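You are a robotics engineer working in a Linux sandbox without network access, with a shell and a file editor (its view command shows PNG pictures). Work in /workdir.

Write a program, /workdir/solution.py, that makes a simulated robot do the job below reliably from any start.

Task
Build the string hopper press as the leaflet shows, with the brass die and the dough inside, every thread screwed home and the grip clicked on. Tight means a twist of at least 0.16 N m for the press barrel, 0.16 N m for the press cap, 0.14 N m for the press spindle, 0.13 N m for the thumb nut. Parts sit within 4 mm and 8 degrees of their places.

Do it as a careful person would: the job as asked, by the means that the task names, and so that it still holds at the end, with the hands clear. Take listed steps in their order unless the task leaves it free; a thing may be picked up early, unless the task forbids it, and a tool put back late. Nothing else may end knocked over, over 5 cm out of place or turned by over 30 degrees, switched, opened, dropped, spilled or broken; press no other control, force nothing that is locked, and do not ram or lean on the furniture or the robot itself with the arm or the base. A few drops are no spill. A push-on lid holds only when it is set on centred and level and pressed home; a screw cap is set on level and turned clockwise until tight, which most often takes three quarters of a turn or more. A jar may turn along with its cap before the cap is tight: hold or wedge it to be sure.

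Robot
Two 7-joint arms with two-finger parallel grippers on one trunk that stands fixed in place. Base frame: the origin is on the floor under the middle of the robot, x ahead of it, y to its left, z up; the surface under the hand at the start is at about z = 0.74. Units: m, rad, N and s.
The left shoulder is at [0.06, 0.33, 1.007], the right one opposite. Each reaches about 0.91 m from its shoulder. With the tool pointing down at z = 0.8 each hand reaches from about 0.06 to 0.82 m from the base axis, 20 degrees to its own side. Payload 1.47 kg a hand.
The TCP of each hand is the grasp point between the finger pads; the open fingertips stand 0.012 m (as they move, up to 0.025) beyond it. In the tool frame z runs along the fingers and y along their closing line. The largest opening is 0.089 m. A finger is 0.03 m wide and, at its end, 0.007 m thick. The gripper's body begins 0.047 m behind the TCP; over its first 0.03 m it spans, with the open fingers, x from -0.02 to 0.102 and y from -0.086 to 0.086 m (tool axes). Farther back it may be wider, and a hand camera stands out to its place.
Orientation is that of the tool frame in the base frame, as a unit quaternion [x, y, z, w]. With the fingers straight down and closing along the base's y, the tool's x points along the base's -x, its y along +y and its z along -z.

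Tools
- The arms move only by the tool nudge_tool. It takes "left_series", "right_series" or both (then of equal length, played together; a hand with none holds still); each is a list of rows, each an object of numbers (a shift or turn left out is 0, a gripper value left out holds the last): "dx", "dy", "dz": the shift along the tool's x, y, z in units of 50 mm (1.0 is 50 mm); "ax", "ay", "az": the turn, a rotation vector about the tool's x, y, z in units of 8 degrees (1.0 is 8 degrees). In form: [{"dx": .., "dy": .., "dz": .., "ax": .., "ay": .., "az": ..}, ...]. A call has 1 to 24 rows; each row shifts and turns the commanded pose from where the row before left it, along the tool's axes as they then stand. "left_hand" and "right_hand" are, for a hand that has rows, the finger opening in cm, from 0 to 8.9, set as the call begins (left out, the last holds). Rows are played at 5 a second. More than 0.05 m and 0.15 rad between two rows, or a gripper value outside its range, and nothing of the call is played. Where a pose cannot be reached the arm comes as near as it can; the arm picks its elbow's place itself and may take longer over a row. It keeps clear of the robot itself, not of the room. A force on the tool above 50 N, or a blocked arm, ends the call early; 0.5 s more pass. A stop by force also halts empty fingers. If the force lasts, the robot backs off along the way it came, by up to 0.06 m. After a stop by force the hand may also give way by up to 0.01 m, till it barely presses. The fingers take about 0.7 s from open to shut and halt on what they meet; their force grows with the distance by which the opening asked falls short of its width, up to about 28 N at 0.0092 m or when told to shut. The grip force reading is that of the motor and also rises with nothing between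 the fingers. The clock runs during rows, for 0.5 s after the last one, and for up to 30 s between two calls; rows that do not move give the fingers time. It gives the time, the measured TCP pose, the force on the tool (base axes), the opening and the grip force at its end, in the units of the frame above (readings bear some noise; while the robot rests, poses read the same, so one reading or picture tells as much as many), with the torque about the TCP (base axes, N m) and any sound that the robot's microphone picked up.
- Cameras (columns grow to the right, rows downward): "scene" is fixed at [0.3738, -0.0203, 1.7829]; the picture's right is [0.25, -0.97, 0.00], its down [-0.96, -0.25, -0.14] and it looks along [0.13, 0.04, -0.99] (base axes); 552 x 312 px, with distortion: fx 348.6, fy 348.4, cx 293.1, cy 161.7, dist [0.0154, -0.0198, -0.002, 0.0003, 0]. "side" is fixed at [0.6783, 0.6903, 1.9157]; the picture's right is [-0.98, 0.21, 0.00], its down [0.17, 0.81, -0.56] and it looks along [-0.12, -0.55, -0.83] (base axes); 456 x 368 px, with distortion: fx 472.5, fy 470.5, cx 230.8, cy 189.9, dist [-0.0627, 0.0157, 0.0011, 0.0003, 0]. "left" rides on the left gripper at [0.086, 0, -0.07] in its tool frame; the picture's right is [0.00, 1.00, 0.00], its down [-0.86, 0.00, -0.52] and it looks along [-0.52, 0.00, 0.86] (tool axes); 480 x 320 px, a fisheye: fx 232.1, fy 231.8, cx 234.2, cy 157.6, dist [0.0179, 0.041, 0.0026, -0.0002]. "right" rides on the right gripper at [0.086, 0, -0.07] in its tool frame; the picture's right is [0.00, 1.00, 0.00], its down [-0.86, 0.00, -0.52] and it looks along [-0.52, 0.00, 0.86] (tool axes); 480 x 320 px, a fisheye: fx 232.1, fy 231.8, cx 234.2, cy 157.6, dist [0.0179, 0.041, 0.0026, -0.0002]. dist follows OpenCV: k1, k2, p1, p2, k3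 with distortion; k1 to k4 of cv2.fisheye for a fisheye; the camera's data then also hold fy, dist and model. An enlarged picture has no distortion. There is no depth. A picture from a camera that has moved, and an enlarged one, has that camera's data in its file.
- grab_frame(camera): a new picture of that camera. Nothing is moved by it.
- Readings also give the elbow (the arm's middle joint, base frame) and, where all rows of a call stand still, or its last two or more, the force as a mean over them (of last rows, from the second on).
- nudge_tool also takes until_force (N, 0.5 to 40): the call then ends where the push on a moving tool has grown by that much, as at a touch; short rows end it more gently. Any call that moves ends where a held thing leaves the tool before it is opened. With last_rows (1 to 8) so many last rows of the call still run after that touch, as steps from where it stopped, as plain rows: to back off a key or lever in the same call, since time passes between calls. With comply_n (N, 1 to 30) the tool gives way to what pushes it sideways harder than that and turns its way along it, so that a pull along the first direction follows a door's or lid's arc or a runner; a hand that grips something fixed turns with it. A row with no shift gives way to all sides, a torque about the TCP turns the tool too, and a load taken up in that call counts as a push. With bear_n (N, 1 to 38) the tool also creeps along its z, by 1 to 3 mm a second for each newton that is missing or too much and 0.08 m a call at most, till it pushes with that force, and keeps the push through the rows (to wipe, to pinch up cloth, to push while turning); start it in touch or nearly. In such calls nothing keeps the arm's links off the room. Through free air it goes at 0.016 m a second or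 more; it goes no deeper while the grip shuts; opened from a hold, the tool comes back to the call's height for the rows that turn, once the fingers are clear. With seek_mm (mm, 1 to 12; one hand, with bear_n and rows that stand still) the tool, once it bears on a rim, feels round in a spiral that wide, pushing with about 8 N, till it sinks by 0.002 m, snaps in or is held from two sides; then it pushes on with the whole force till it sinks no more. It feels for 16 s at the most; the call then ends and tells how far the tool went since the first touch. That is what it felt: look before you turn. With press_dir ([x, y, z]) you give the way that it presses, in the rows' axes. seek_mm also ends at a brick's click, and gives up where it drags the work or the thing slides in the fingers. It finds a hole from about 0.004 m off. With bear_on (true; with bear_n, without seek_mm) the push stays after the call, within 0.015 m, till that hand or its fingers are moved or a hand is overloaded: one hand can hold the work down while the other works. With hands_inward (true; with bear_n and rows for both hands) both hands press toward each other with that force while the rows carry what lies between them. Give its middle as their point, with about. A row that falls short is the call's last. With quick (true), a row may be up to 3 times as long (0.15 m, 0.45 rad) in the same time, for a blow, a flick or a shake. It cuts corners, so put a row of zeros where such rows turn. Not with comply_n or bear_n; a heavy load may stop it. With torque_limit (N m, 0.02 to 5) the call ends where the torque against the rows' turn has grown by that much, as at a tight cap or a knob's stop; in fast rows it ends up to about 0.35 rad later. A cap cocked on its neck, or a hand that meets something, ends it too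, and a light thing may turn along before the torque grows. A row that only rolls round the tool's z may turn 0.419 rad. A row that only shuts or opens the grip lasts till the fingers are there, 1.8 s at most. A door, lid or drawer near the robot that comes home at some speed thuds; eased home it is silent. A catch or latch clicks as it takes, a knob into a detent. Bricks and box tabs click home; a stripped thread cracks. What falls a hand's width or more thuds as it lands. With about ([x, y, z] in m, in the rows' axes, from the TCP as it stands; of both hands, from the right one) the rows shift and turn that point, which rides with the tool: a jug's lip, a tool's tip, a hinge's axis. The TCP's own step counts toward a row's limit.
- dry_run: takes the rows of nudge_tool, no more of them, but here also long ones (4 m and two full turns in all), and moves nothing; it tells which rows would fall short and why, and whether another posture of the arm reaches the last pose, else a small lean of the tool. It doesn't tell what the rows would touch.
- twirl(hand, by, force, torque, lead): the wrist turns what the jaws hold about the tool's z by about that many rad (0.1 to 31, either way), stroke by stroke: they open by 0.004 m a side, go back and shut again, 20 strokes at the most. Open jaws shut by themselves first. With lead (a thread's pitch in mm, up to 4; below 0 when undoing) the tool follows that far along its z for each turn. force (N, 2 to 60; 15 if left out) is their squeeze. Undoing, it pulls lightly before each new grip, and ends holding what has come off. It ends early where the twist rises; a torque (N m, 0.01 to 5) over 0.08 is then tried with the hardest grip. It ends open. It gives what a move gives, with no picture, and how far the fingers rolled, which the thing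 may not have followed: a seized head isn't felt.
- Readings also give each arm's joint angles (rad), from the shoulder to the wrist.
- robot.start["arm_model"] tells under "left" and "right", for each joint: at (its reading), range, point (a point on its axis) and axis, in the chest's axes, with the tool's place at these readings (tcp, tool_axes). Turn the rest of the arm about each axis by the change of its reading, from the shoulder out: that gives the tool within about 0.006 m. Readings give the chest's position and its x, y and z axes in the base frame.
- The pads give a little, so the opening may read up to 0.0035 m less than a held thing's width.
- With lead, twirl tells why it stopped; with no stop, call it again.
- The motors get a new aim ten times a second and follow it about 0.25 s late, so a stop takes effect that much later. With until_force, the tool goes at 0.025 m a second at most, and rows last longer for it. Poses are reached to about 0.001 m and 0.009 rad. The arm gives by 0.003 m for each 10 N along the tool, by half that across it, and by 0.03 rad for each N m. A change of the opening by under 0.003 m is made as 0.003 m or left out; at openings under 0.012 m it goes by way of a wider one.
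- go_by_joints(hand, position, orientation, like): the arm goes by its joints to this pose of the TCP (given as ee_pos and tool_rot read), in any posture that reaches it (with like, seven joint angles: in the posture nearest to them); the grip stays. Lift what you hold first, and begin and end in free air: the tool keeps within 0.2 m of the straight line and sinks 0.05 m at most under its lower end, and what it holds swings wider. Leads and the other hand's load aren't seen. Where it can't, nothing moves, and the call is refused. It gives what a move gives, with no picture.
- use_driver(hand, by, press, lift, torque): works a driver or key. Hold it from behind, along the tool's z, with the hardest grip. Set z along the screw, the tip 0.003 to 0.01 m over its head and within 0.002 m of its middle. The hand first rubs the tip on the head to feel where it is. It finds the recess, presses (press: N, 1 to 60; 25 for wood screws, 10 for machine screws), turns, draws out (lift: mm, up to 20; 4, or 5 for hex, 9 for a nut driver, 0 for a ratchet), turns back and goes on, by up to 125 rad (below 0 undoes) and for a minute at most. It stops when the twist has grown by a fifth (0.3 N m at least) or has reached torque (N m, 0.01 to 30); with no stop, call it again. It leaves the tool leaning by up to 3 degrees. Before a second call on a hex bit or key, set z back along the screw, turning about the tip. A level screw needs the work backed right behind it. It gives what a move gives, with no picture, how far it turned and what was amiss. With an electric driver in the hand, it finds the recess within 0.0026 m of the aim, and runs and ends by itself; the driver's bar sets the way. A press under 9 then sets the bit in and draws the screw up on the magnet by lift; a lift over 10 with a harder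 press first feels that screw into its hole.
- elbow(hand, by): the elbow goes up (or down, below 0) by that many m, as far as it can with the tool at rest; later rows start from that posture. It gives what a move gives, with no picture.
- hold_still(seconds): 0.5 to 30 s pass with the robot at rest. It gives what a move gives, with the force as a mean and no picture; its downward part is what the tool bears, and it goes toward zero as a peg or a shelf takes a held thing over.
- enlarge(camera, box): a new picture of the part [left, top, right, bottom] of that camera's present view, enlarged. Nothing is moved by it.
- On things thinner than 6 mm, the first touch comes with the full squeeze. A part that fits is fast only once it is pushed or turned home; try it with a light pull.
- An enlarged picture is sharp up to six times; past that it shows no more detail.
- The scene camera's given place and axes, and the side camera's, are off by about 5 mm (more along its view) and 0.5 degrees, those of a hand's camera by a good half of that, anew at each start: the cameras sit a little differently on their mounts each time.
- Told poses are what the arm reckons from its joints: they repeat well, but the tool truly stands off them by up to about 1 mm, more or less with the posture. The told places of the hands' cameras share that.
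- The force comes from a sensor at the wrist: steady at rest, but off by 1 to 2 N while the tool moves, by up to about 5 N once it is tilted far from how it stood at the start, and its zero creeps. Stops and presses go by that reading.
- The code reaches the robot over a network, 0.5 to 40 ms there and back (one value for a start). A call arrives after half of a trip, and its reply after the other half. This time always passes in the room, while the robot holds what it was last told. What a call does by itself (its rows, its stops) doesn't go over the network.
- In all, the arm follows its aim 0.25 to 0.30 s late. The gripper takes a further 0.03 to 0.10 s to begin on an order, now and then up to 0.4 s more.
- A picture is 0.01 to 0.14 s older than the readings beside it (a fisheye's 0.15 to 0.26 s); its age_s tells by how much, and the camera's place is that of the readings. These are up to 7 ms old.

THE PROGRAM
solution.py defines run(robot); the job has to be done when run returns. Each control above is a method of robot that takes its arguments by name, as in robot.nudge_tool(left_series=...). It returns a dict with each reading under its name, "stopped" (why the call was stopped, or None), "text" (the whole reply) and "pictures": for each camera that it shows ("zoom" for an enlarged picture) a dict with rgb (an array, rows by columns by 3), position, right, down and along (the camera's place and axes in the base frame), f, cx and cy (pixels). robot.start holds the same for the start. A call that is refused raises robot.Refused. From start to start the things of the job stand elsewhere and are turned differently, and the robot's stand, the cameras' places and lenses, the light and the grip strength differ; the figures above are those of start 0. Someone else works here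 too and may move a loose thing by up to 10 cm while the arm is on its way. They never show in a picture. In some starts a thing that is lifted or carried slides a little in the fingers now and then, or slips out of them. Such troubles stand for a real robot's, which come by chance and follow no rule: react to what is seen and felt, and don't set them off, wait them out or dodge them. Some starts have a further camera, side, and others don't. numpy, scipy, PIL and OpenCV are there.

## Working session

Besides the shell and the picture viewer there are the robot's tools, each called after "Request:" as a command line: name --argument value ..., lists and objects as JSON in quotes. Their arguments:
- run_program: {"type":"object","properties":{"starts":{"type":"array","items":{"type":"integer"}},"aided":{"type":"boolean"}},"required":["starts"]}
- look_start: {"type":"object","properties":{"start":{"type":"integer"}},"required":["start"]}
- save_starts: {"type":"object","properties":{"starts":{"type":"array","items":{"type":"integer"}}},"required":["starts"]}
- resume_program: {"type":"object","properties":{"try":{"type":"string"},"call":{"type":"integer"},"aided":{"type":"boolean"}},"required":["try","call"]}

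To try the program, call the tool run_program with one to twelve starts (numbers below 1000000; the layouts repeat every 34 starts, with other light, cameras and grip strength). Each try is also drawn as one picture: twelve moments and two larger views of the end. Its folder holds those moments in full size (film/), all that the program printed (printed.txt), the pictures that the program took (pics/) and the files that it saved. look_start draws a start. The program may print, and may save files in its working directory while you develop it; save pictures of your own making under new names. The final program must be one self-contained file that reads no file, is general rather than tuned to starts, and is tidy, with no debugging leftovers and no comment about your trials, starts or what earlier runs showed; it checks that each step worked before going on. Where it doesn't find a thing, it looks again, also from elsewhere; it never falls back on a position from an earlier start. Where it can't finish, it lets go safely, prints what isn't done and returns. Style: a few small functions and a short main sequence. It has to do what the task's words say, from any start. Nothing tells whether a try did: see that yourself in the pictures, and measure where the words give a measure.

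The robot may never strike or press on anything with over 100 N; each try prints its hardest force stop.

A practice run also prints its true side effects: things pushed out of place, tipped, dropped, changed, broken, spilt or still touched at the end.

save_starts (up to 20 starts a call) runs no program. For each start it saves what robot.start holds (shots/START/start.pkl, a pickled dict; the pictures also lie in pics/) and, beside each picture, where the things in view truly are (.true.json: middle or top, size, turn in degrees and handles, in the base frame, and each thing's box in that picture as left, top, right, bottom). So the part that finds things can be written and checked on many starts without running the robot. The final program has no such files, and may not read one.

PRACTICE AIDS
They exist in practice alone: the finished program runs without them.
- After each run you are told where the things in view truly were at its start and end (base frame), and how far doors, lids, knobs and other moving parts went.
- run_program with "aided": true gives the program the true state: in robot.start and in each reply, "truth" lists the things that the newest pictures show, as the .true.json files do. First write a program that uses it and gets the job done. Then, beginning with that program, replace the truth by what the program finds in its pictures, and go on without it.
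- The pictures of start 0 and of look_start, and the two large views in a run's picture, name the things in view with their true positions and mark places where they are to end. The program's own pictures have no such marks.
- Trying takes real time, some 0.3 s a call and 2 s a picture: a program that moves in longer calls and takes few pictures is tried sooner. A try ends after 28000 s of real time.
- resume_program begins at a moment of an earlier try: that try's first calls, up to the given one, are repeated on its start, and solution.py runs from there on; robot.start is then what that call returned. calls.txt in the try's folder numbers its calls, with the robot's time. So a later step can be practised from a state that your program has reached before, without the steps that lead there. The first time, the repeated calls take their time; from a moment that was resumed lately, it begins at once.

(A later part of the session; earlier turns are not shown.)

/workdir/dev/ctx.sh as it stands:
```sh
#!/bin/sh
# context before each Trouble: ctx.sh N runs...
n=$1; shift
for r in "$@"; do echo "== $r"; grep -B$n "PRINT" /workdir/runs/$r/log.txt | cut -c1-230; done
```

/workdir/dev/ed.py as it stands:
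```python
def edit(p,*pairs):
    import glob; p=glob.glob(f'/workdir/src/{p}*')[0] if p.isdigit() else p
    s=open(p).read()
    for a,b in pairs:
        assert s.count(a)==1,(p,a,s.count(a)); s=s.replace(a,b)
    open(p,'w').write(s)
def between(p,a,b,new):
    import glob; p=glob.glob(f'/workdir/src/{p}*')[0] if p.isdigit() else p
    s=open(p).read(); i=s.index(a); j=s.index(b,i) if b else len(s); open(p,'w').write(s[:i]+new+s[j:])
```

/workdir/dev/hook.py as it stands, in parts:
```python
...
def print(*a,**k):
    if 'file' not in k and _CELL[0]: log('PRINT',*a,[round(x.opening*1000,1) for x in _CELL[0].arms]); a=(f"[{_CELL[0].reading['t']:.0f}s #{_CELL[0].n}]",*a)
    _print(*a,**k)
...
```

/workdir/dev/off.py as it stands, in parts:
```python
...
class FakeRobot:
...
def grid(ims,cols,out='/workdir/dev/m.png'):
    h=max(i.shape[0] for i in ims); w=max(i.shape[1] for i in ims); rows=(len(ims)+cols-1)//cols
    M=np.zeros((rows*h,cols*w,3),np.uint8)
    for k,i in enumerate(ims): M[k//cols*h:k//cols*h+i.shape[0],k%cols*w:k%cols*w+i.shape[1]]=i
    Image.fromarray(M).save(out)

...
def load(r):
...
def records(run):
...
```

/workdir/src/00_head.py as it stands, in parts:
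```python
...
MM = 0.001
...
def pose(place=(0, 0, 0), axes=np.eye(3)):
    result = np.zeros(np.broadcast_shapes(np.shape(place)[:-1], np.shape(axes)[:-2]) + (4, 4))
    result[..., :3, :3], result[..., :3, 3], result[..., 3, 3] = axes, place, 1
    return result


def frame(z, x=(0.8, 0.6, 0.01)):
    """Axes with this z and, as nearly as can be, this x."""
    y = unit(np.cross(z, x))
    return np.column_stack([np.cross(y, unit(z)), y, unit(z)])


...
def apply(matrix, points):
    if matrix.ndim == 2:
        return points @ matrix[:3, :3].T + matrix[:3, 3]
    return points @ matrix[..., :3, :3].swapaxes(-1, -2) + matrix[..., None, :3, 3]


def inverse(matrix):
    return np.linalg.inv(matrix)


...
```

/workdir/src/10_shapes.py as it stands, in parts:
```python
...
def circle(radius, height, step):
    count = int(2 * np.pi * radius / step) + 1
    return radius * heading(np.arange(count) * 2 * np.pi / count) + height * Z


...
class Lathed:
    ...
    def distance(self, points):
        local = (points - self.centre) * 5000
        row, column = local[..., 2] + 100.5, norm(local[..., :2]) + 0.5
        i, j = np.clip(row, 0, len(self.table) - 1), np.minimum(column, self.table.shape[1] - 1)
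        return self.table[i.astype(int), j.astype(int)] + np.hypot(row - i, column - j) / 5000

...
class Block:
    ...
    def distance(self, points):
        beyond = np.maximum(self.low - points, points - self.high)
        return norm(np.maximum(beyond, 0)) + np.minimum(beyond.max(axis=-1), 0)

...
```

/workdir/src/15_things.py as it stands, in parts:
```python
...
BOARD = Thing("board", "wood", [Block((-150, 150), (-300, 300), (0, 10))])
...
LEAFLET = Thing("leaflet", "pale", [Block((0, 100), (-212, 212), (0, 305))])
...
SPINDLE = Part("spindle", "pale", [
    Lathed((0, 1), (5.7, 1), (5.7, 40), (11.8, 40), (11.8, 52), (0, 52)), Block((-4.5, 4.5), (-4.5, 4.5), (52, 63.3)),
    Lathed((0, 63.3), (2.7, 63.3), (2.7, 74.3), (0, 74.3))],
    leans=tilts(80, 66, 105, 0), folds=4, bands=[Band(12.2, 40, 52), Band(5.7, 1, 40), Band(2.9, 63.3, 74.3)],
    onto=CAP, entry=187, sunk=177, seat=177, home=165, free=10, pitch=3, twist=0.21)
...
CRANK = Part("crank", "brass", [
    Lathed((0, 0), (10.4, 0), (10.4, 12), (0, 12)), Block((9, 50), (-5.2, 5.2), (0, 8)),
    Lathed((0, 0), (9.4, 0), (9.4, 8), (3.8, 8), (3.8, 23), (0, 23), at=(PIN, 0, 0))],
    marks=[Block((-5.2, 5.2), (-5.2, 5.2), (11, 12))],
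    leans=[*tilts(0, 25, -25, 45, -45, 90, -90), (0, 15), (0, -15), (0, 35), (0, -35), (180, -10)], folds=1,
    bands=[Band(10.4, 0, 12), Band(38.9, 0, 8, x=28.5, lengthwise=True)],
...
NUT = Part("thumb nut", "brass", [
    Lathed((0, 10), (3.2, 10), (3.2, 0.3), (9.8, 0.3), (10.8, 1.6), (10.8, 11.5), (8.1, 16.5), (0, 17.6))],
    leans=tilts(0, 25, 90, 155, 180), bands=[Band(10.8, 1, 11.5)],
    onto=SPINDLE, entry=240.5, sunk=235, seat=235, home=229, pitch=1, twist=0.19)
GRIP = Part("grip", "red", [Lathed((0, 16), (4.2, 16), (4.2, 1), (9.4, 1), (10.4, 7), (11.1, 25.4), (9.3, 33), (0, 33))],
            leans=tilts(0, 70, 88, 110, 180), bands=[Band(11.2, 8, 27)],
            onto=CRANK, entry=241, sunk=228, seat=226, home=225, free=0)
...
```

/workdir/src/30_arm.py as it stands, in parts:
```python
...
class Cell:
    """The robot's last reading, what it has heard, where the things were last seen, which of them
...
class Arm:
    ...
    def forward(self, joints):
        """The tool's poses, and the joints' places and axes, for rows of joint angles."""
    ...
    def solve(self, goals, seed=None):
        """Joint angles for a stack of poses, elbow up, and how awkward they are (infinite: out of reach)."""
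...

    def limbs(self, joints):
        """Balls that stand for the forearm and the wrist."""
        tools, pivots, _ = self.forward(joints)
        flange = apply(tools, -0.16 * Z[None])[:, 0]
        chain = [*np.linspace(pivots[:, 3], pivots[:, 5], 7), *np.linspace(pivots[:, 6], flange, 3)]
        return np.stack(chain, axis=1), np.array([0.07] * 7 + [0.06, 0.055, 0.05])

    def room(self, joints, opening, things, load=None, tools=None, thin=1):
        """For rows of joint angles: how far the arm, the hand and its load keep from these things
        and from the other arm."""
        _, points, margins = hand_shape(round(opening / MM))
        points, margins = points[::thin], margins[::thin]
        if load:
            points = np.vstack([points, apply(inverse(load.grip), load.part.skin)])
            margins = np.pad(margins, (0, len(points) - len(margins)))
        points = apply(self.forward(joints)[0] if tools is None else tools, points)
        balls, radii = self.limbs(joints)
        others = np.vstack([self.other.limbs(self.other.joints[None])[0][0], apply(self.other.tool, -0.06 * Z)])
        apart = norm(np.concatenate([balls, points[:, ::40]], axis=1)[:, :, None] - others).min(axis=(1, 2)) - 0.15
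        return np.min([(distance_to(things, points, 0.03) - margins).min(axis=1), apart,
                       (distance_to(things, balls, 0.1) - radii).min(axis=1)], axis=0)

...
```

Request:
run_program --starts '[43,63,36,37,38,40,45]' --aided true

```text
start 43: the program ran to its end; ended at 1378 s after 564 calls; force stops 0; side effects: none; picture: runs/036_start43/film.png
truly, at the start (base frame, m): press stand middle [0.663, 0.003, 0.796], turned -90.0 degrees; brass die middle [0.586, 0.133, 0.757], turned -80.0 degrees; rice dough roll middle [0.719, 0.357, 0.76], turned 1.0 degrees; press piston middle [0.791, 0.037, 0.76], turned -41.0 degrees; press crank middle [0.645, -0.227, 0.762], turned 87.0 degrees; press barrel middle [0.742, 0.196, 0.777], turned -60.0 degrees; press cap middle [0.683, -0.123, 0.767], turned 96.0 degrees; press spindle middle [0.795, -0.081, 0.762], turned -175.0 degrees; thumb nut middle [0.566, -0.261, 0.759], turned 168.0 degrees; crank grip middle [0.802, -0.23, 0.761], turned -115.0 degrees; steel star die middle [0.573, 0.238, 0.757], turned 90.0 degrees; beech board middle [0.663, 0.003, 0.757], turned -90.0 degrees
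truly, at the end (base frame, m): press stand middle [0.603, -0.019, 0.796], turned -88.0 degrees; brass die middle [0.603, -0.019, 0.843], turned -87.0 degrees; rice dough roll middle [0.604, -0.02, 0.872], turned -120.0 degrees; press piston middle [0.603, -0.018, 0.904], turned -89.0 degrees; press crank middle [0.575, -0.015, 0.979], turned 171.0 degrees; press barrel middle [0.603, -0.019, 0.873], turned 76.0 degrees; press cap middle [0.603, -0.019, 0.92], turned 87.0 degrees; press spindle middle [0.603, -0.019, 0.953], turned 81.0 degrees; thumb nut middle [0.603, -0.019, 0.988], turned 143.0 degrees; crank grip middle [0.546, -0.01, 0.992], turned -76.0 degrees
[443s #212] Trouble: the fingers missed the dough

start 63: the program ran to its end; ended at 1127 s after 454 calls; force stops 0; side effects: none; picture: runs/036_start63/film.png
truly, at the start (base frame, m): press stand middle [0.663, 0.053, 0.796], turned -90.0 degrees; brass die middle [0.573, 0.188, 0.757], turned 90.0 degrees; rice dough roll middle [0.749, 0.28, 0.772], turned -17.0 degrees; press piston middle [0.787, 0.079, 0.76], turned 83.0 degrees; press crank middle [0.598, -0.266, 0.752], turned 18.0 degrees; press barrel middle [0.778, 0.187, 0.777], turned -136.0 degrees; press cap middle [0.64, -0.119, 0.767], turned -169.0 degrees; press spindle middle [0.804, 0.026, 0.761], turned 1.0 degrees; thumb nut middle [0.519, -0.112, 0.759], turned 113.0 degrees; crank grip middle [0.746, -0.209, 0.761], turned -27.0 degrees; steel star die middle [0.573, 0.288, 0.757], turned 90.0 degrees; beech board middle [0.663, 0.053, 0.757], turned -90.0 degrees
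truly, at the end (base frame, m): press stand middle [0.591, 0.009, 0.796], turned -89.0 degrees; brass die middle [0.591, 0.009, 0.843], turned 59.0 degrees; rice dough roll middle [0.593, 0.009, 0.872], turned -18.0 degrees; press piston middle [0.592, 0.009, 0.904], turned 106.0 degrees; press crank middle [0.567, 0.024, 0.979], turned 147.0 degrees; press barrel middle [0.591, 0.009, 0.873], turned 47.0 degrees; press cap middle [0.591, 0.009, 0.92], turned -159.0 degrees; press spindle middle [0.591, 0.009, 0.953], turned -123.0 degrees; thumb nut middle [0.591, 0.009, 0.988], turned 90.0 degrees; crank grip middle [0.543, 0.041, 0.992], turned 136.0 degrees

start 36: the program ran to its end; ended at 1318 s after 557 calls; force stops 0; side effects: none; picture: runs/036_start36/film.png
truly, at the start (base frame, m): press stand middle [0.655, -0.011, 0.796], turned -90.0 degrees; brass die middle [0.579, 0.123, 0.757], turned 98.0 degrees; rice dough roll middle [0.67, 0.287, 0.772], turned -155.0 degrees; press piston middle [0.641, 0.155, 0.76], turned -98.0 degrees; press crank middle [0.558, -0.226, 0.762], turned 32.0 degrees; press barrel middle [0.726, 0.144, 0.777], turned 64.0 degrees; press cap middle [0.645, -0.151, 0.767], turned 90.0 degrees; press spindle middle [0.788, 0.114, 0.762], turned -63.0 degrees; thumb nut middle [0.626, -0.278, 0.759], turned 170.0 degrees; crank grip middle [0.74, -0.343, 0.751], turned -21.0 degrees; beech board middle [0.655, -0.011, 0.757], turned -90.0 degrees
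truly, at the end (base frame, m): press stand middle [0.606, -0.029, 0.796], turned -85.0 degrees; brass die middle [0.606, -0.029, 0.843], turned 69.0 degrees; rice dough roll middle [0.605, -0.027, 0.872], turned 158.0 degrees; press piston middle [0.606, -0.029, 0.904], turned -117.0 degrees; press crank middle [0.583, -0.012, 0.979], turned 143.0 degrees; press barrel middle [0.606, -0.029, 0.873], turned 60.0 degrees; press cap middle [0.606, -0.029, 0.92], turned 102.0 degrees; press spindle middle [0.606, -0.029, 0.953], turned -126.0 degrees; thumb nut middle [0.606, -0.029, 0.988], turned -165.0 degrees; crank grip middle [0.56, 0.006, 0.992], turned -140.0 degrees
[181s #118] Trouble: the barrel is not where it was
[459s #228] Trouble: the dough has slipped in the fingers

start 37: the program ran to its end; ended at 1091 s after 450 calls; force stops 0; side effects: none; picture: runs/036_start37/film.png
truly, at the start (base frame, m): press stand middle [0.66, 0.011, 0.796], turned 93.0 degrees; brass die middle [0.492, 0.155, 0.757], turned -168.0 degrees; rice dough roll middle [0.678, 0.265, 0.772], turned 102.0 degrees; press piston middle [0.613, 0.138, 0.76], turned 89.0 degrees; press crank middle [0.5, -0.176, 0.762], turned 150.0 degrees; press barrel middle [0.703, 0.137, 0.792], turned 89.0 degrees; press cap middle [0.594, -0.155, 0.767], turned 43.0 degrees; press spindle middle [0.674, -0.199, 0.762], turned 96.0 degrees; thumb nut middle [0.598, -0.248, 0.759], turned -142.0 degrees; crank grip middle [0.553, -0.283, 0.761], turned 147.0 degrees; steel star die middle [0.529, 0.235, 0.757], turned 89.0 degrees; green napkin middle [0.588, -0.563, 0.763], its own corners [[0.603, -0.567, 0.741], [0.621, -0.46, 0.741], [0.556, -0.495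, 0.754], [0.571, -0.683, 0.741]], 23% lying open; beech board middle [0.616, -0.002, 0.757], turned -91.0 degrees
truly, at the end (base frame, m): press stand middle [0.604, -0.014, 0.796], turned 93.0 degrees; brass die middle [0.604, -0.014, 0.843], turned 147.0 degrees; rice dough roll middle [0.606, -0.015, 0.872], turned 97.0 degrees; press piston middle [0.605, -0.014, 0.904], turned 105.0 degrees; press crank middle [0.576, -0.019, 0.979], turned -171.0 degrees; press barrel middle [0.604, -0.014, 0.873], turned 77.0 degrees; press cap middle [0.604, -0.014, 0.92], turned 40.0 degrees; press spindle middle [0.604, -0.014, 0.953], turned 100.0 degrees; thumb nut middle [0.604, -0.014, 0.988], turned -171.0 degrees; crank grip middle [0.547, -0.023, 0.992], turned 143.0 degrees

start 38: the program ran to its end; ended at 1213 s after 496 calls; force stops 0; side effects: none; picture: runs/036_start38/film.png
truly, at the start (base frame, m): press stand middle [0.614, 0.118, 0.796], turned -90.0 degrees; brass die middle [0.508, 0.257, 0.757], turned -153.0 degrees; rice dough roll middle [0.687, 0.439, 0.762], turned 16.0 degrees; press piston middle [0.61, 0.258, 0.76], turned 90.0 degrees; press crank middle [0.657, -0.24, 0.752], turned 135.0 degrees; press barrel middle [0.7, 0.258, 0.792], turned 90.0 degrees; press cap middle [0.604, -0.022, 0.767], turned 90.0 degrees; press spindle middle [0.609, -0.079, 0.762], turned -37.0 degrees; thumb nut middle [0.741, -0.16, 0.759], turned 11.0 degrees; crank grip middle [0.64, -0.142, 0.761], turned 28.0 degrees; steel star die middle [0.525, 0.354, 0.757], turned 90.0 degrees; beech board middle [0.614, 0.118, 0.757], turned -90.0 degrees
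truly, at the end (base frame, m): press stand middle [0.543, 0.082, 0.796], turned -89.0 degrees; brass die middle [0.543, 0.082, 0.843], turned -171.0 degrees; rice dough roll middle [0.544, 0.084, 0.872], turned 164.0 degrees; press piston middle [0.543, 0.083, 0.904], turned 45.0 degrees; press crank middle [0.516, 0.073, 0.979], turned -162.0 degrees; press barrel middle [0.543, 0.082, 0.873], turned 56.0 degrees; press cap middle [0.543, 0.082, 0.92], turned 114.0 degrees; press spindle middle [0.543, 0.082, 0.953], turned -71.0 degrees; thumb nut middle [0.543, 0.082, 0.988], turned 5.0 degrees; crank grip middle [0.488, 0.064, 0.992], turned 124.0 degrees
[327s #154] Trouble: stopped (left hand): the held thing left the tool; the commanded pose is now the measured one

start 40: the program ran to its end; ended at 1212 s after 492 calls; force stops 0; side effects: none; picture: runs/036_start40/film.png
truly, at the start (base frame, m): press stand middle [0.651, 0.005, 0.796], turned -7.0 degrees; brass die middle [0.471, 0.154, 0.757], turned -161.0 degrees; rice dough roll middle [0.603, 0.23, 0.772], turned 86.0 degrees; press piston middle [0.634, 0.142, 0.76], turned 54.0 degrees; press crank middle [0.502, -0.133, 0.762], turned -72.0 degrees; press barrel middle [0.724, 0.169, 0.777], turned 125.0 degrees; press cap middle [0.615, -0.161, 0.767], turned 11.0 degrees; press spindle middle [0.689, -0.114, 0.762], turned -173.0 degrees; thumb nut middle [0.535, -0.217, 0.759], turned 1.0 degrees; crank grip middle [0.563, -0.326, 0.751], turned 43.0 degrees; beech board middle [0.613, 0.003, 0.757], turned -90.0 degrees; steel star die middle [0.523, 0.238, 0.757], turned 90.0 degrees
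truly, at the end (base frame, m): press stand middle [0.605, -0.023, 0.796], turned -7.0 degrees; brass die middle [0.605, -0.023, 0.843], turned -162.0 degrees; rice dough roll middle [0.606, -0.022, 0.872], turned 87.0 degrees; press piston middle [0.605, -0.023, 0.904], turned 30.0 degrees; press crank middle [0.578, -0.031, 0.979], turned -164.0 degrees; press barrel middle [0.605, -0.023, 0.873], turned -136.0 degrees; press cap middle [0.605, -0.023, 0.92], turned 33.0 degrees; press spindle middle [0.605, -0.023, 0.953], turned 107.0 degrees; thumb nut middle [0.605, -0.023, 0.988], turned 63.0 degrees; crank grip middle [0.55, -0.039, 0.992], turned -52.0 degrees

start 45: the program ran to its end; ended at 1283 s after 531 calls; force stops 0; side effects: none; picture: runs/036_start45/film.png
truly, at the start (base frame, m): press stand middle [0.713, -0.097, 0.796], turned -90.0 degrees; brass die middle [0.553, -0.251, 0.754], turned -6.0 degrees; rice dough roll middle [0.718, 0.227, 0.762], turned -114.0 degrees; press piston middle [0.699, 0.069, 0.76], turned -168.0 degrees; press crank middle [0.594, -0.306, 0.762], turned -179.0 degrees; press barrel middle [0.827, 0.075, 0.777], turned 92.0 degrees; press cap middle [0.713, -0.251, 0.767], turned -137.0 degrees; press spindle middle [0.837, -0.071, 0.762], turned -173.0 degrees; thumb nut middle [0.641, -0.239, 0.759], turned -178.0 degrees; crank grip middle [0.838, -0.359, 0.761], turned -35.0 degrees; steel star die middle [0.623, 0.138, 0.757], turned 90.0 degrees
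truly, at the end (base frame, m): press stand middle [0.635, -0.086, 0.796], turned -91.0 degrees; brass die middle [0.636, -0.086, 0.843], turned -69.0 degrees; rice dough roll middle [0.637, -0.086, 0.872], turned -112.0 degrees; press piston middle [0.635, -0.086, 0.904], turned -156.0 degrees; press crank middle [0.608, -0.091, 0.979], turned -170.0 degrees; press barrel middle [0.635, -0.086, 0.873], turned -137.0 degrees; press cap middle [0.635, -0.086, 0.92], turned -132.0 degrees; press spindle middle [0.635, -0.086, 0.952], turned 101.0 degrees; thumb nut middle [0.635, -0.086, 0.988], turned -173.0 degrees; crank grip middle [0.579, -0.097, 0.992], turned -100.0 degrees
[595s #264] Trouble: no way to take hold of the spindle
[862s #354] Trouble: the crank is not where it was
[1164s #459] Trouble: stopped (right hand): the arm was blocked (hand on something outside); the commanded pose is now the measured one
```

```bash
cd /workdir; sh dev/ctx.sh 7 036_start45 036_start43 036_start36; grep -A22 "blocked" runs/036_start45/log.txt | cut -c1-220
```

```text
== 036_start45
[555s #248]    ['fingers rolled: 0.175', 'stopped: the twist at the wrist rose to the torque asked for']
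[564s #255]   seen cap [0.9, 0.13] [635.7 -86.2 903.1] tilt 0.1 yaw -0 moved [-0.1 -0.   0.2] ERR [-0.3 -0.2 -0.1]
[564s #255]   upright cap 0.90 [635.7 -86.2 903.4] tilt 0.0 yaw -1 ERR [-0.3 -0.2  0.2]
[564s #255] mount spindle
[575s #263]   seen spindle [0.21, -1.5, 0.15, -1.5, 0.2, -1.5, 0.23, 0.48, 0.48, 0.22, 0.08, 0.18, 0.1, 0.54, 0.54, 0.47] [800.1 -79.6 755.6] tilt 79.3 yaw -106 moved [ -1.3 -10.4  -0.7] ERR [ 0.  -0.4  0.5]
[575s #263] plan_hold right spindle none cpu 15
[595s #264] plan_hold left spindle none cpu 6
[595s #264] PRINT Trouble: no way to take hold of the spindle [88.0, 87.6]
--
[841s #343]   seen spindle [0.8, 0.12, 0.8, 0.66, 0.8] [636.2 -86.7 915. ] tilt 0.5 yaw -73 moved [ 0.5 -0.2 -0.2] ERR [ 0.1 -0.4 -0.3]
[841s #343]   upright spindle 0.80 [636.  -86.2 915. ] tilt 0.0 yaw -75 ERR [-0.  -0.2 -0.3]
[841s #343] mount crank
[852s #350]   seen crank [1.06, 1.06, 0.41, 0.52, 0.43, 1.06, 0.63, 1.06, 1.06, 1.06, 0.57, 0.57, 0.56] [ 622.1 -306.   750.7] tilt 0.2 yaw -179 moved [-0.8 -0.   0.9] ERR [ 0.6 -0.6  0.2]
[852s #350] plan_hold right crank cost 2.1 w 21/33 lean 0 slant 0 tip [0. 0. 3.] cpu 4
[852s #350] plan_seat right [636.  -86.2 967.2] tilt 0.0 yaw -165 cpu 0
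[862s #354]   fit approach crank -0.09 moved [-0.5 -0.   0. ] turned [-0.  0.  0.] ERR [-86.9  17.3   0.2]
[862s #354] PRINT Trouble: the crank is not where it was [88.0, 32.3]
--
[1143s #444]   stop twirl the twist at the wrist rose to the torque asked for
[1143s #444]    ['fingers rolled: 0.367', 'stopped: the twist at the wrist rose to the torque asked for']
[1153s #451]   seen thumb nut [0.61, 0.38] [636.1 -86.7 978.5] tilt 1.2 yaw 17 moved [ 0.3  0.  -0.4] ERR [-0.  -0.5 -0.6]
[1153s #451]   upright thumb nut 0.64 [635.9 -86.5 978.6] tilt 0.0 yaw 15 ERR [-0.1 -0.5 -0.5]
[1153s #451] mount grip
[1160s #457]   upright crank 0.92 [636.4 -86.6 966.7] tilt 0.0 yaw -169 ERR [ 0.4 -0.  -0.8]
[1164s #459]   stop go_by_joints stopped (right hand): the arm was blocked (hand on something outside); the commanded pose is now the measured one
[1164s #459] PRINT Trouble: stopped (right hand): the arm was blocked (hand on something outside); the commanded pose is now the measured one [88.0, 88.0]
== 036_start43
[418s #196]   seen barrel [1.01, 0.41] [603.  -18.8 830.7] tilt 0.2 yaw -32 moved [ 0.1  0.  -1.6] ERR [0.  0.4 0.2]
[418s #196]   upright barrel 1.01 [602.9 -18.7 830.9] tilt 0.1 yaw -30 ERR [-0.   0.4  0.4]
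[418s #196] mount dough
[426s #203]   seen dough [0.99, 0.99, 0.19, 0.31, 0.28, 0.3, 0.99, 0.99, 0.99, 0.99, 0.99, 0.99, 0.99] [718.9 334.8 760.1] tilt 90.1 yaw 2 moved [-0.1  0.2 -1.6] ERR [-0.7 -0.2  0. ]
[426s #203] plan_hold left dough cost 3.9 w 40/52 lean 30 slant 60 tip [-0.3  7.6 35.2] cpu 3
[426s #203] plan_seat left [602.9 -18.7 894.5] tilt 0.0 yaw 150 cpu 0
[437s #208]   fit approach dough 1.02 moved [ 0.5  0.  -0.1] turned [ 0.1  0.  -0. ] ERR [-0.2 -0.2 -0. ]
[443s #212] PRINT Trouble: the fingers missed the dough [51.5, 88.6]
== 036_start36
[151s #97]   fit measure_press stand 1.35 moved [-0.2 -0.3  0.1] turned [ 0. -0.  0.] ERR [-0.5  0.4  0. ]
[159s #101]   stop nudge_tool stopped in row 14 (left hand): the force on the tool changed
[159s #101] lower left True off [ 0.6 -0.2 -0.1] force [0.3 0.1 0.2] cpu 0
[168s #109]   seen brass die [0.76, 0.55] [605.7 -28.7 835.6] tilt 0.2 yaw 2 moved [ 0.2 -0.  -0.5] ERR [-0.3  0.3 -0.4]
[168s #109]   upright brass die 0.76 [605.6 -28.7 835.6] tilt 0.0 yaw 2 ERR [-0.4  0.3 -0.4]
[168s #109] mount barrel
[181s #118]   seen barrel [0.39, 0.25, 0.47, 0.17, 0.2, 0.14, 0.23, 0.54, 0.43, 0.29, 0.24, 0.28, 0.3] [693.6 148.3 780.2] tilt 94.5 yaw 68 moved [  6.9 -11.9  -2.3] ERR [-0.1  0.5 -0.1]
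[181s #118] PRINT Trouble: the barrel is not where it was [87.7, 87.7]
--
[424s #215] grasp left w 36.5 f 2.4 cpu 0
[425s #216] plan_seat left [605.6 -28.4 895. ] tilt 0.0 yaw -62 cpu 0
[425s #216] set_on left
[429s #219]   fit measure_press barrel 0.97 moved [-0.8 -1.2  0.1] turned [0. 0. 0.] ERR [-1.3 -0.6 -0.3]
[435s #223]   stop nudge_tool stopped in row 11 (left hand): the force on the tool changed
[454s #224]   seek ['the left tool went since the first touch: [-0.0017, 0.004, 0.0001]']
[456s #225] lower left False off [-2.   3.5 -0.9] force [0.  0.3 0. ] cpu 0
[459s #228] PRINT Trouble: the dough has slipped in the fingers [34.9, 87.7]
[1164s #459]   stop go_by_joints stopped (right hand): the arm was blocked (hand on something outside); the commanded pose is now the measured one
[1164s #459] PRINT Trouble: stopped (right hand): the arm was blocked (hand on something outside); the commanded pose is now the measured one [88.0, 88.0]
[1164s #459] clear_hands
[1169s #461] survey
[1183s #471] recognise grip 0.91 [ 1.2 -0.5  3.5]; r die 0.89  FOUND ['grip', 'star die'] cpu 1
[1183s #471] mount grip
[1191s #477]   upright crank 0.96 [635.7 -86.7 967.3] tilt 0.0 yaw -170 ERR [-0.4 -0.7 -0.2]
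[1202s #486]   seen grip [0.71, 0.6, 0.7, 0.59, 0.59, 0.71, 0.6, 0.71, 0.71, 0.71, 0.49, 0.49, 0.49] [ 851.7 -371.   761.3] tilt 87.9 yaw -124 moved [-0.5 -0.  -2.5] ERR [ 0.7 -0.5  1. ]
[1202s #486] plan_hold right grip cost 4.2 w 22/34 lean 28 slant 60 tip [-0.2 -1.7 16.5] cpu 5
[1202s #486] plan_seat right [578.6 -96.9 978.2] tilt 0.0 yaw 70 cpu 0
[1214s #490]   fit approach grip 0.58 moved [ 0.1 -0.   0.1] turned [-0.  -0.  -0.1] ERR [ 0.8 -0.5  1. ]
[1219s #493] grasp right w 22.0 f 27.9 cpu 0
[1220s #494] plan_seat right [578.6 -96.9 978.2] tilt 0.0 yaw -170 cpu 0
[1220s #494] set_on right
[1224s #497]   fit measure_load grip 0.51 moved [-0.2  0.5  0.1] turned [ 1.7 -0.1 -0. ] ERR [ 0.7 -0.3 -0.5] truth tilt 0
[1224s #498]   fit measure_press crank 0.90 moved [ 0.2 -0.5  0. ] turned [0. 0. 0.] ERR [-0.2 -1.2 -0.2]
[1233s #502] lower right True off [0.2 0.4 0.2] force [-0.2 -0.5  1. ] cpu 0
[1242s #510]   seen grip [0.61, 0.54] [578.5 -98.  975.5] tilt 1.2 yaw -169 moved [-0.5 -0.2 -0.7] ERR [ 0.3 -0.7 -0.6]
[1242s #510]   upright grip 0.60 [578.2 -97.4 975.4] tilt 0.0 yaw -170 ERR [ 0.2 -0.4 -0.6]
[1242s #510] click grip
[1251s #514]   stop nudge_tool stopped in row 11 (right hand): the force on the tool change
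[1251s #514]    ['heard: snap']
[1259s #522]   seen grip [0.66, 0.6] [578.6 -97.  974.3] tilt 0.2 yaw -180 moved [ 0.4  0.5 -1.1] ERR [-0.4  0.  -0.7]
[1259s #522]   upright grip 0.66 [578.6 -97.  974.4] tilt 0.0 yaw -163 ERR [-0.4  0.  -0.6]
```

View /workdir/runs/036_start45/film.png

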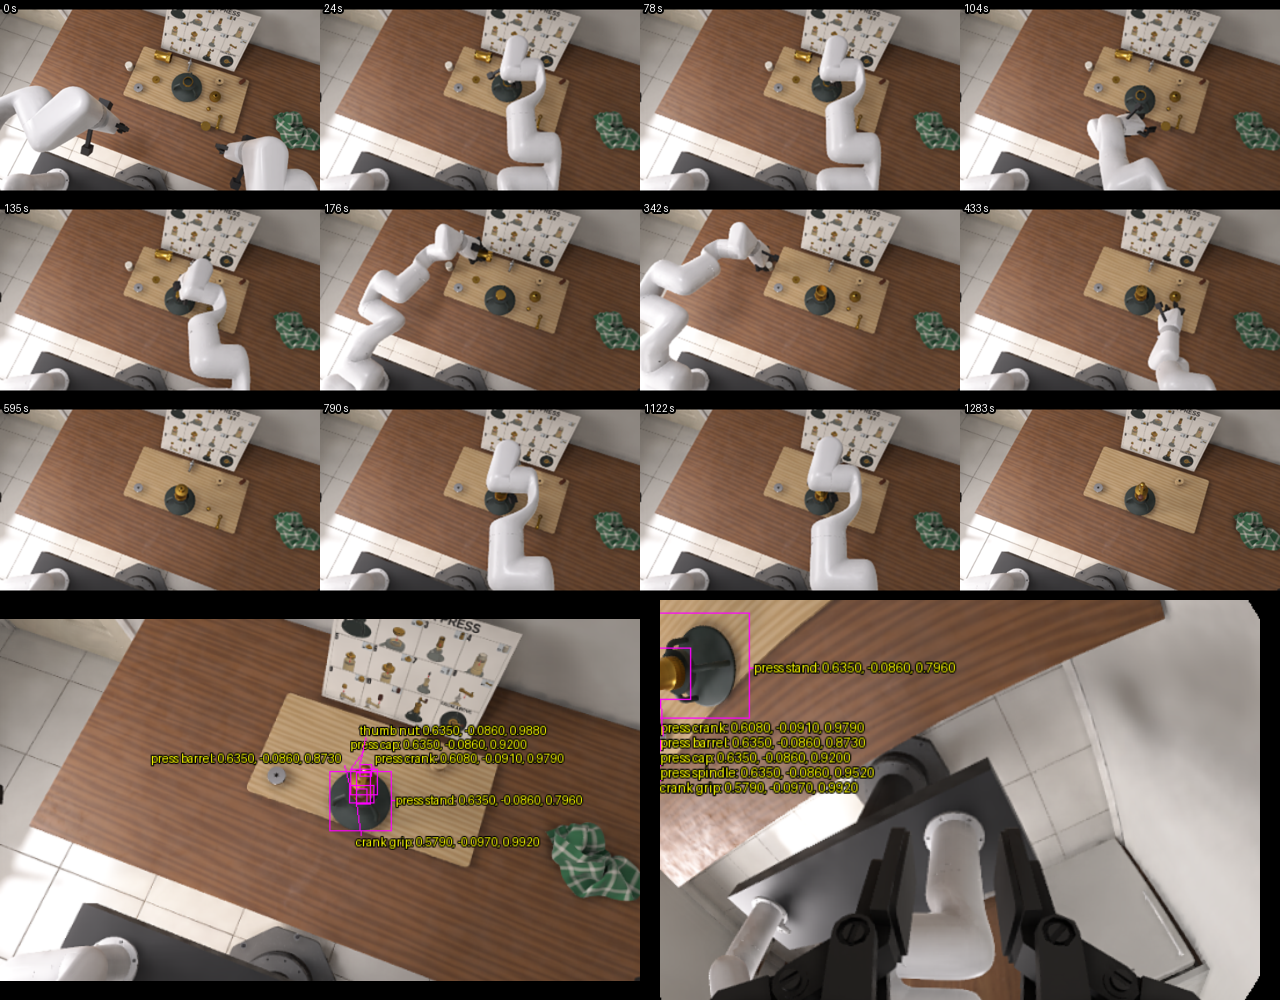

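```bash
cd /workdir && sed -n 452,463p runs/036_start45/calls.txt; ls runs/036_start45 runs/036_start45/film | head -40; cat runs/036_start45/printed.txt | head; cat > dev/t13.py <<'EOF'
import sys; sys.path.insert(0,'/workdir/dev')
from off import *
np.set_printoptions(precision=3)
cell=Cell(FakeRobot(11)); arm=cell.arms[1]
for r in records('036_start45'):
    if r['n'] in (457,477,486):
        print(r['n'],r['tag'],r['thing'].name)
        for v in r['views']:
            tool=v.hand[1]; j,aw=arm.solve(tool[None]); print('  ',tool[:3,3],'z',tool[:3,2],'x',tool[:3,0],'j',j[0])
        print({t.name:w[:3,3] for t,w in r['places'].items() if t in (LEAFLET,BOARD,GRIP,CRANK)})
EOF
timeout 100 python3 dev/t13.py; python3 - <<'EOF'
import json,glob
for f in glob.glob('/workdir/shots/11/pics/*scene.true.json'):
    print([t for t in json.load(open(f))['things'] if 'press' not in t['name']])
EOF
```

```text
452 1154.8 s go_by_joints
453 1155.5 s nudge_tool
454 1155.5 s enlarge
455 1158.9 s go_by_joints
456 1159.6 s nudge_tool
457 1159.7 s enlarge
458 1162.5 s go_by_joints
459 1164.0 s go_by_joints
460 1166.5 s nudge_tool
461 1169.3 s go_by_joints
462 1172.2 s go_by_joints
463 1173.7 s nudge_tool
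runs/036_start45:
calls.txt
film
film.png
log.txt
pics
printed.txt
rec.pkl
solution.py

runs/036_start45/film:
00_0s.png
01_24s.png
02_78s.png
03_104s.png
04_135s.png
05_176s.png
06_342s.png
07_433s.png
08_595s.png
09_790s.png
10_1122s.png
11_1283s.png
[595s #264] Trouble: no way to take hold of the spindle
[862s #354] Trouble: the crank is not where it was
[1164s #459] Trouble: stopped (right hand): the arm was blocked (hand on something outside); the commanded pose is now the measured one
457 upright crank
   [ 0.575 -0.032  1.087] z [ 0.449 -0.32  -0.834] x [0.739 0.657 0.146] j [ 0.729  0.263  0.     1.492 -0.593  1.295  0.185]
   [ 0.489 -0.107  1.03 ] z [ 0.971  0.165 -0.174] x [0.123 0.28  0.952] j [ 0.608 -0.377  0.     2.65  -2.382  0.657  2.321]
{'board': array([ 0.713, -0.097,  0.74 ]), 'leaflet': array([ 0.896, -0.101,  0.74 ]), 'grip': array([ 0.824, -0.353,  0.769]), 'crank': array([ 0.636, -0.087,  0.967])}
477 upright crank
   [ 0.576 -0.03   1.089] z [ 0.448 -0.321 -0.835] x [0.74  0.657 0.144] j [ 0.732  0.273  0.     1.474 -0.591  1.305  0.182]
   [ 0.519 -0.1    1.073] z [ 0.765 -0.15  -0.626] x [ 0.233 -0.842  0.486] j [ 0.652 -0.256  0.     2.276 -1.044  0.742  2.416]
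{'board': array([ 0.713, -0.097,  0.74 ]), 'leaflet': array([ 0.896, -0.101,  0.74 ]), 'crank': array([ 0.636, -0.087,  0.967]), 'grip': array([ 0.852, -0.37 ,  0.759])}
486 inspect grip
   [ 0.755 -0.286  0.832] z [ 0.803 -0.464 -0.374] x [0.588 0.517 0.621] j [ 0.214  0.699  0.     1.761 -2.015  0.763  1.645]
   [ 0.74  -0.384  0.849] z [ 0.88   0.036 -0.474] x [ 0.419 -0.526  0.74 ] j [-0.169  0.735  0.     2.028 -0.284 -0.71   0.691]
{'board': array([ 0.713, -0.097,  0.74 ]), 'leaflet': array([ 0.896, -0.101,  0.74 ]), 'crank': array([ 0.636, -0.087,  0.967]), 'grip': array([ 0.852, -0.37 ,  0.759])}
[{'name': 'brass die', 'centre': [0.553, -0.251, 0.754], 'size': [0.048, 0.048, 0.014], 'yaw': -6.0, 'tilt': 22, 'foot_top_z': [0.737, 0.77], 'box': [330, 197, 348, 214]}, {'name': 'rice dough roll', 'centre': [0.718, 0.227, 0.762], 'size': [0.04, 0.04, 0.044], 'yaw': -114.0, 'tilt': 0, 'foot_top_z': [0.74, 0.784], 'box': [185, 103, 201, 121]}, {'name': 'thumb nut', 'centre': [0.641, -0.239, 0.759], 'size': [0.022, 0.021, 0.018], 'yaw': -178.0, 'tilt': 0, 'foot_top_z': [0.75, 0.768], 'box': [337, 170, 345, 179]}, {'name': 'crank grip', 'centre': [0.838, -0.359, 0.761], 'size': [0.023, 0.023, 0.034], 'yaw': -35.0, 'tilt': 88, 'foot_top_z': [0.749, 0.773], 'box': [390, 116, 402, 127]}, {'name': 'steel star die', 'centre': [0.623, 0.138, 0.757], 'size': [0.048, 0.048, 0.014], 'yaw': 90.0, 'tilt': 0, 'foot_top_z': [0.75, 0.764], 'box': [203, 140, 220, 157]}]
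```

```bash
cd /workdir && cat > solution.py <<'EOF'
from PIL import Image
def run(robot):
    s=robot.start
    print(s['text'][:1500])
    for cam in ('scene','side','right'):
        try:
            r=robot.grab_frame(camera=cam); Image.fromarray(r['pictures'][cam]['rgb']).save(f'probe_{cam}.png')
        except Exception as e: print(cam,e)
    r=robot.enlarge(camera='scene',box=[280,0,552,200]); Image.fromarray(r['pictures']['zoom']['rgb']).save('probe_zoom.png')
EOF
```

```text
(no output)
```

Request:
resume_program --try "036_start45" --call 459 --aided true

```text
start 45: the program ran to its end; ended at 1164 s after 4 calls; force stops 0; side effects: press crank is still touched; picture: runs/037_start45/film.png
truly, at the start (base frame, m): press stand middle [0.713, -0.097, 0.796], turned -90.0 degrees; brass die middle [0.553, -0.251, 0.754], turned -6.0 degrees; rice dough roll middle [0.718, 0.227, 0.762], turned -114.0 degrees; press piston middle [0.699, 0.069, 0.76], turned -168.0 degrees; press crank middle [0.594, -0.306, 0.762], turned -179.0 degrees; press barrel middle [0.827, 0.075, 0.777], turned 92.0 degrees; press cap middle [0.713, -0.251, 0.767], turned -137.0 degrees; press spindle middle [0.837, -0.071, 0.762], turned -173.0 degrees; thumb nut middle [0.641, -0.239, 0.759], turned -178.0 degrees; crank grip middle [0.838, -0.359, 0.761], turned -35.0 degrees; steel star die middle [0.623, 0.138, 0.757], turned 90.0 degrees
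truly, at the end (base frame, m): press stand middle [0.636, -0.086, 0.796], turned -90.0 degrees; brass die middle [0.636, -0.086, 0.843], turned -68.0 degrees; rice dough roll middle [0.638, -0.086, 0.872], turned -111.0 degrees; press piston middle [0.635, -0.086, 0.904], turned -155.0 degrees; press crank middle [0.608, -0.091, 0.979], turned -169.0 degrees; press barrel middle [0.636, -0.086, 0.873], turned -136.0 degrees; press cap middle [0.636, -0.086, 0.92], turned -132.0 degrees; press spindle middle [0.636, -0.086, 0.952], turned 101.0 degrees; thumb nut middle [0.636, -0.086, 0.988], turned -170.0 degrees; crank grip middle [0.837, -0.361, 0.761], turned -111.0 degrees; beech board middle [0.713, -0.097, 0.757], turned -90.0 degrees; string hopper press leaflet middle [0.983, -0.097, 0.873], turned -90.0 degrees; green napkin middle [0.688, -0.663, 0.763], its own corners [[0.703, -0.667, 0.741], [0.721, -0.559, 0.741], [0.656, -0.595, 0.754], [0.671, -0.783, 0.741]], 23% lying open
t: 1164.0
left_ee_pos: [0.3124, 0.4686, 1.1697]
left_tool_rot: [0.969, 0.248, 0.02, -0.005]
left_contact_force: [-0.3, -0.6, -0.2]
left_moment: [0.09, -0.02, 0.0]
left_gripper_width: 0.088
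left_grip_force: 0.1
left_joint angles: [-0.485, -0.6, -0.01, 2.0, -0.007, 1.7, 0.007]
left_elbow: [-0.0479, 0.274, 1.2779]
right_ee_pos: [0.7531, -0.2835, 0.9055]
right_tool_rot: [0.831, -0.142, 0.457, 0.285]
right_contact_force: [0.5, -1.4, 1.1]
right_moment: [0.16, 0.15, 0.09]
right_gripper_width: 0.088
right_grip_force: 0.1
right_joint angles: [0.283, 0.604, -0.017, 1.695, -1.581, 0.86, 1.785]
right_elbow: [0.262, -0.2733, 1.2178]
the right wrist leant on something, up to 41 N
chest position: [-0.0003, -0.0002, 1.007]
chest axes: [[1.0, 0.0, 0.0004], [0.0, 1.0, 0.0002], [-0.0004, -0.0002, 1.0]]
stops so far: 1
stopped (right hand): the arm was blocked (hand on something outside); the commanded pose is now the measured one
```

```bash
cd /workdir && ls runs/037_start45 runs/037_start45/pics; cat > dev/t13.py <<'EOF'
import sys; sys.path.insert(0,'/workdir/dev')
from off import *
np.set_printoptions(precision=3)
cell=Cell(FakeRobot(11)); arm=cell.arms[1]
r=[r for r in records('036_start45') if r['n']==457][0]; P=r['places']
j=np.array([[0.283, 0.604, -0.017, 1.695, -1.581, 0.86, 1.785]])
T,piv,ax=arm.forward(j); print(T[0]); print('pivots',piv[0]); print('axles',ax[0])
b,rad=arm.limbs(j)
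for t in (CRANK,NUT,SPINDLE):
    print(t.name,(t.distance(apply(inverse(P[t]),b[0]))-rad)*1000)
pin=apply(P[CRANK],np.array([58,0,23])*MM); hub=apply(P[NUT],np.array([0,0,17])*MM); print('pin',pin,'hub',hub)
for k in (3,4,5,6):
    F=pose(piv[0,k],frame(ax[0,k],ax[0,k+1] if k<6 else T[0,:3,0])); print(k,'pin',apply(inverse(F),pin),'hub',apply(inverse(F),hub))
print('tool',apply(inverse(T[0]),pin),apply(inverse(T[0]),hub))
EOF
timeout 100 python3 dev/t13.py; python3 -c "
from PIL import Image
import glob
fs=sorted(glob.glob('/workdir/runs/037_start45/probe_*.png')); print(fs)
ims=[Image.open(f) for f in fs]; W=sum(i.width for i in ims); H=max(i.height for i in ims); M=Image.new('RGB',(W,H)); x=0
for i in ims: M.paste(i,(x,0)); x+=i.width
M.save('/workdir/dev/m.png')"
```

```text
runs/037_start45:
calls.txt
film
film.png
pics
printed.txt
probe_right.png
probe_scene.png
probe_side.png
probe_zoom.png
solution.py

runs/037_start45/pics:
507_scene.json
507_scene.png
508_side.json
508_side.png
509_right.json
509_right.png
510_zoom.json
510_zoom.png
[[ 0.544 -0.495  0.677  0.753]
 [ 0.025 -0.797 -0.603 -0.282]
 [ 0.839  0.345 -0.421  0.905]
 [ 0.     0.     0.     1.   ]]
pivots [[ 0.06  -0.33   1.007]
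 [ 0.06  -0.33   1.007]
 [ 0.22  -0.284  1.248]
 [ 0.262 -0.272  1.218]
 [ 0.558 -0.192  1.048]
 [ 0.558 -0.192  1.048]
 [ 0.652 -0.192  0.968]]
axles [[ 0.     0.     1.   ]
 [-0.28   0.96   0.   ]
 [ 0.545  0.159  0.823]
 [-0.266  0.964 -0.01 ]
 [ 0.721  0.192 -0.666]
 [-0.637 -0.194 -0.746]
 [ 0.677 -0.603 -0.421]]
crank [356.332 299.425 243.108 187.76  134.131  83.884  41.074  36.135  37.64   39.236]
thumb nut [396.615 339.072 281.844 225.11  169.211 114.88   64.025  37.663  38.622  39.724]
spindle [404.209 346.655 289.412 232.654 176.713 122.297  71.198  34.604  36.214  38.036]
pin [ 0.579 -0.098  0.99 ] hub [ 0.636 -0.087  0.996]
3 pin [ 0.415 -0.065  0.086] hub [ 0.454 -0.108  0.082]
4 pin [0.012 0.086 0.072] hub [-0.031  0.081  0.111]
5 pin [-0.018 -0.111  0.012] hub [ 0.011 -0.137 -0.031]
6 pin [-0.019 -0.032 -0.115] hub [ 0.017 -0.067 -0.086]
tool [-0.019 -0.032 -0.265] [ 0.017 -0.067 -0.236]
['/workdir/runs/037_start45/probe_right.png', '/workdir/runs/037_start45/probe_scene.png', '/workdir/runs/037_start45/probe_side.png', '/workdir/runs/037_start45/probe_zoom.png']
```

View /workdir/dev/m.png

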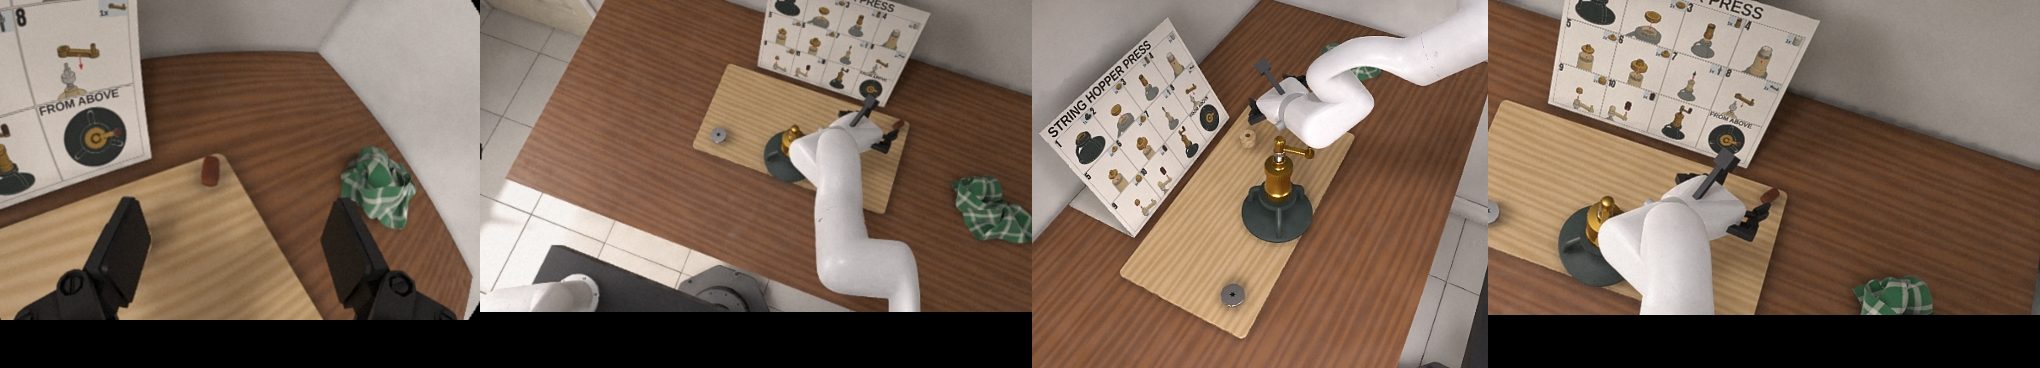

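```bash
cd /workdir && export OMP_NUM_THREADS=1 OPENBLAS_NUM_THREADS=1 && python3 - <<'EOF'
import sys; sys.path.insert(0,'dev')
from ed import *
between('30','    def limbs(self, joints):','    def room(','''    def limbs(self, joints):
        """Balls that stand for the forearm, the wrist's joint and the housing behind the hand."""
        tools, pivots, axles = self.forward(joints)
        wrist, along, across = pivots[:, 5], axles[:, 4], axles[:, 5]
        forearm = np.linspace(wrist - 0.34 * along, wrist - 0.14 * along, 5)
        joint = [wrist - back * along + side * across for back in (0, 0.07) for side in (-0.035, 0.035)]
        housing = apply(tools, np.outer([-0.17, -0.21, -0.25], Z)).swapaxes(0, 1)
        return np.stack([*forearm, *joint, *housing], axis=1), np.repeat([0.065, 0.06, 0.052], [5, 4, 3])

''')
EOF
cat > dev/t14.py <<'EOF'
import sys; sys.path.insert(0,'/workdir/dev')
from off import *
def show(cell,joints,png,zoom=3):
    c=json.load(open(png[:-4]+'.json')); im=cv2.resize(np.array(Image.open(png).convert('RGB')),None,fx=zoom,fy=zoom,interpolation=cv2.INTER_CUBIC)
    R=np.array([c['right'],c['down'],c['along']]); pts=[]
    for arm,j in joints:
        b,rad=arm.limbs(np.array([j]))
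        for p,r in zip(b[0],rad):
            l=R@(p-c['position']); K=np.array([[c['f'],0,c['cx']],[0,c.get('fy',c['f']),c['cy']],[0,0,1]])
            px=cv2.projectPoints(l[None],np.zeros(3),np.zeros(3),K,np.array(c.get('dist',[0]*5),float))[0].ravel()
            cv2.circle(im,tuple(int(v) for v in (px+.5)*zoom),int(r/l[2]*c['f']*zoom),(255,0,0),1,cv2.LINE_AA); pts.append((px+.5)*zoom)
    m=np.mean(pts[5:12],axis=0); return cv2.getRectSubPix(im,(520,520),(float(m[0]),float(m[1])))
cell=Cell(FakeRobot(11)); j=[0.283, 0.604, -0.017, 1.695, -1.581, 0.86, 1.785]
ims=[show(cell,[(cell.arms[1],j)],f'/workdir/runs/037_start45/pics/{n}.png') for n in ('507_scene','508_side')]
for s in (0,11):
  cell=Cell(FakeRobot(s))
  for f in sorted(glob.glob(f'/workdir/shots/{s}/pics/*s[ci][ed]*.png')):
    if 'true' not in f: ims.append(show(cell,[(cell.arms[0],cell.arms[0].joints)],f,2))
grid(ims[:6],3)
EOF
timeout 100 python3 dev/t14.py
```

```text
(no output)
```

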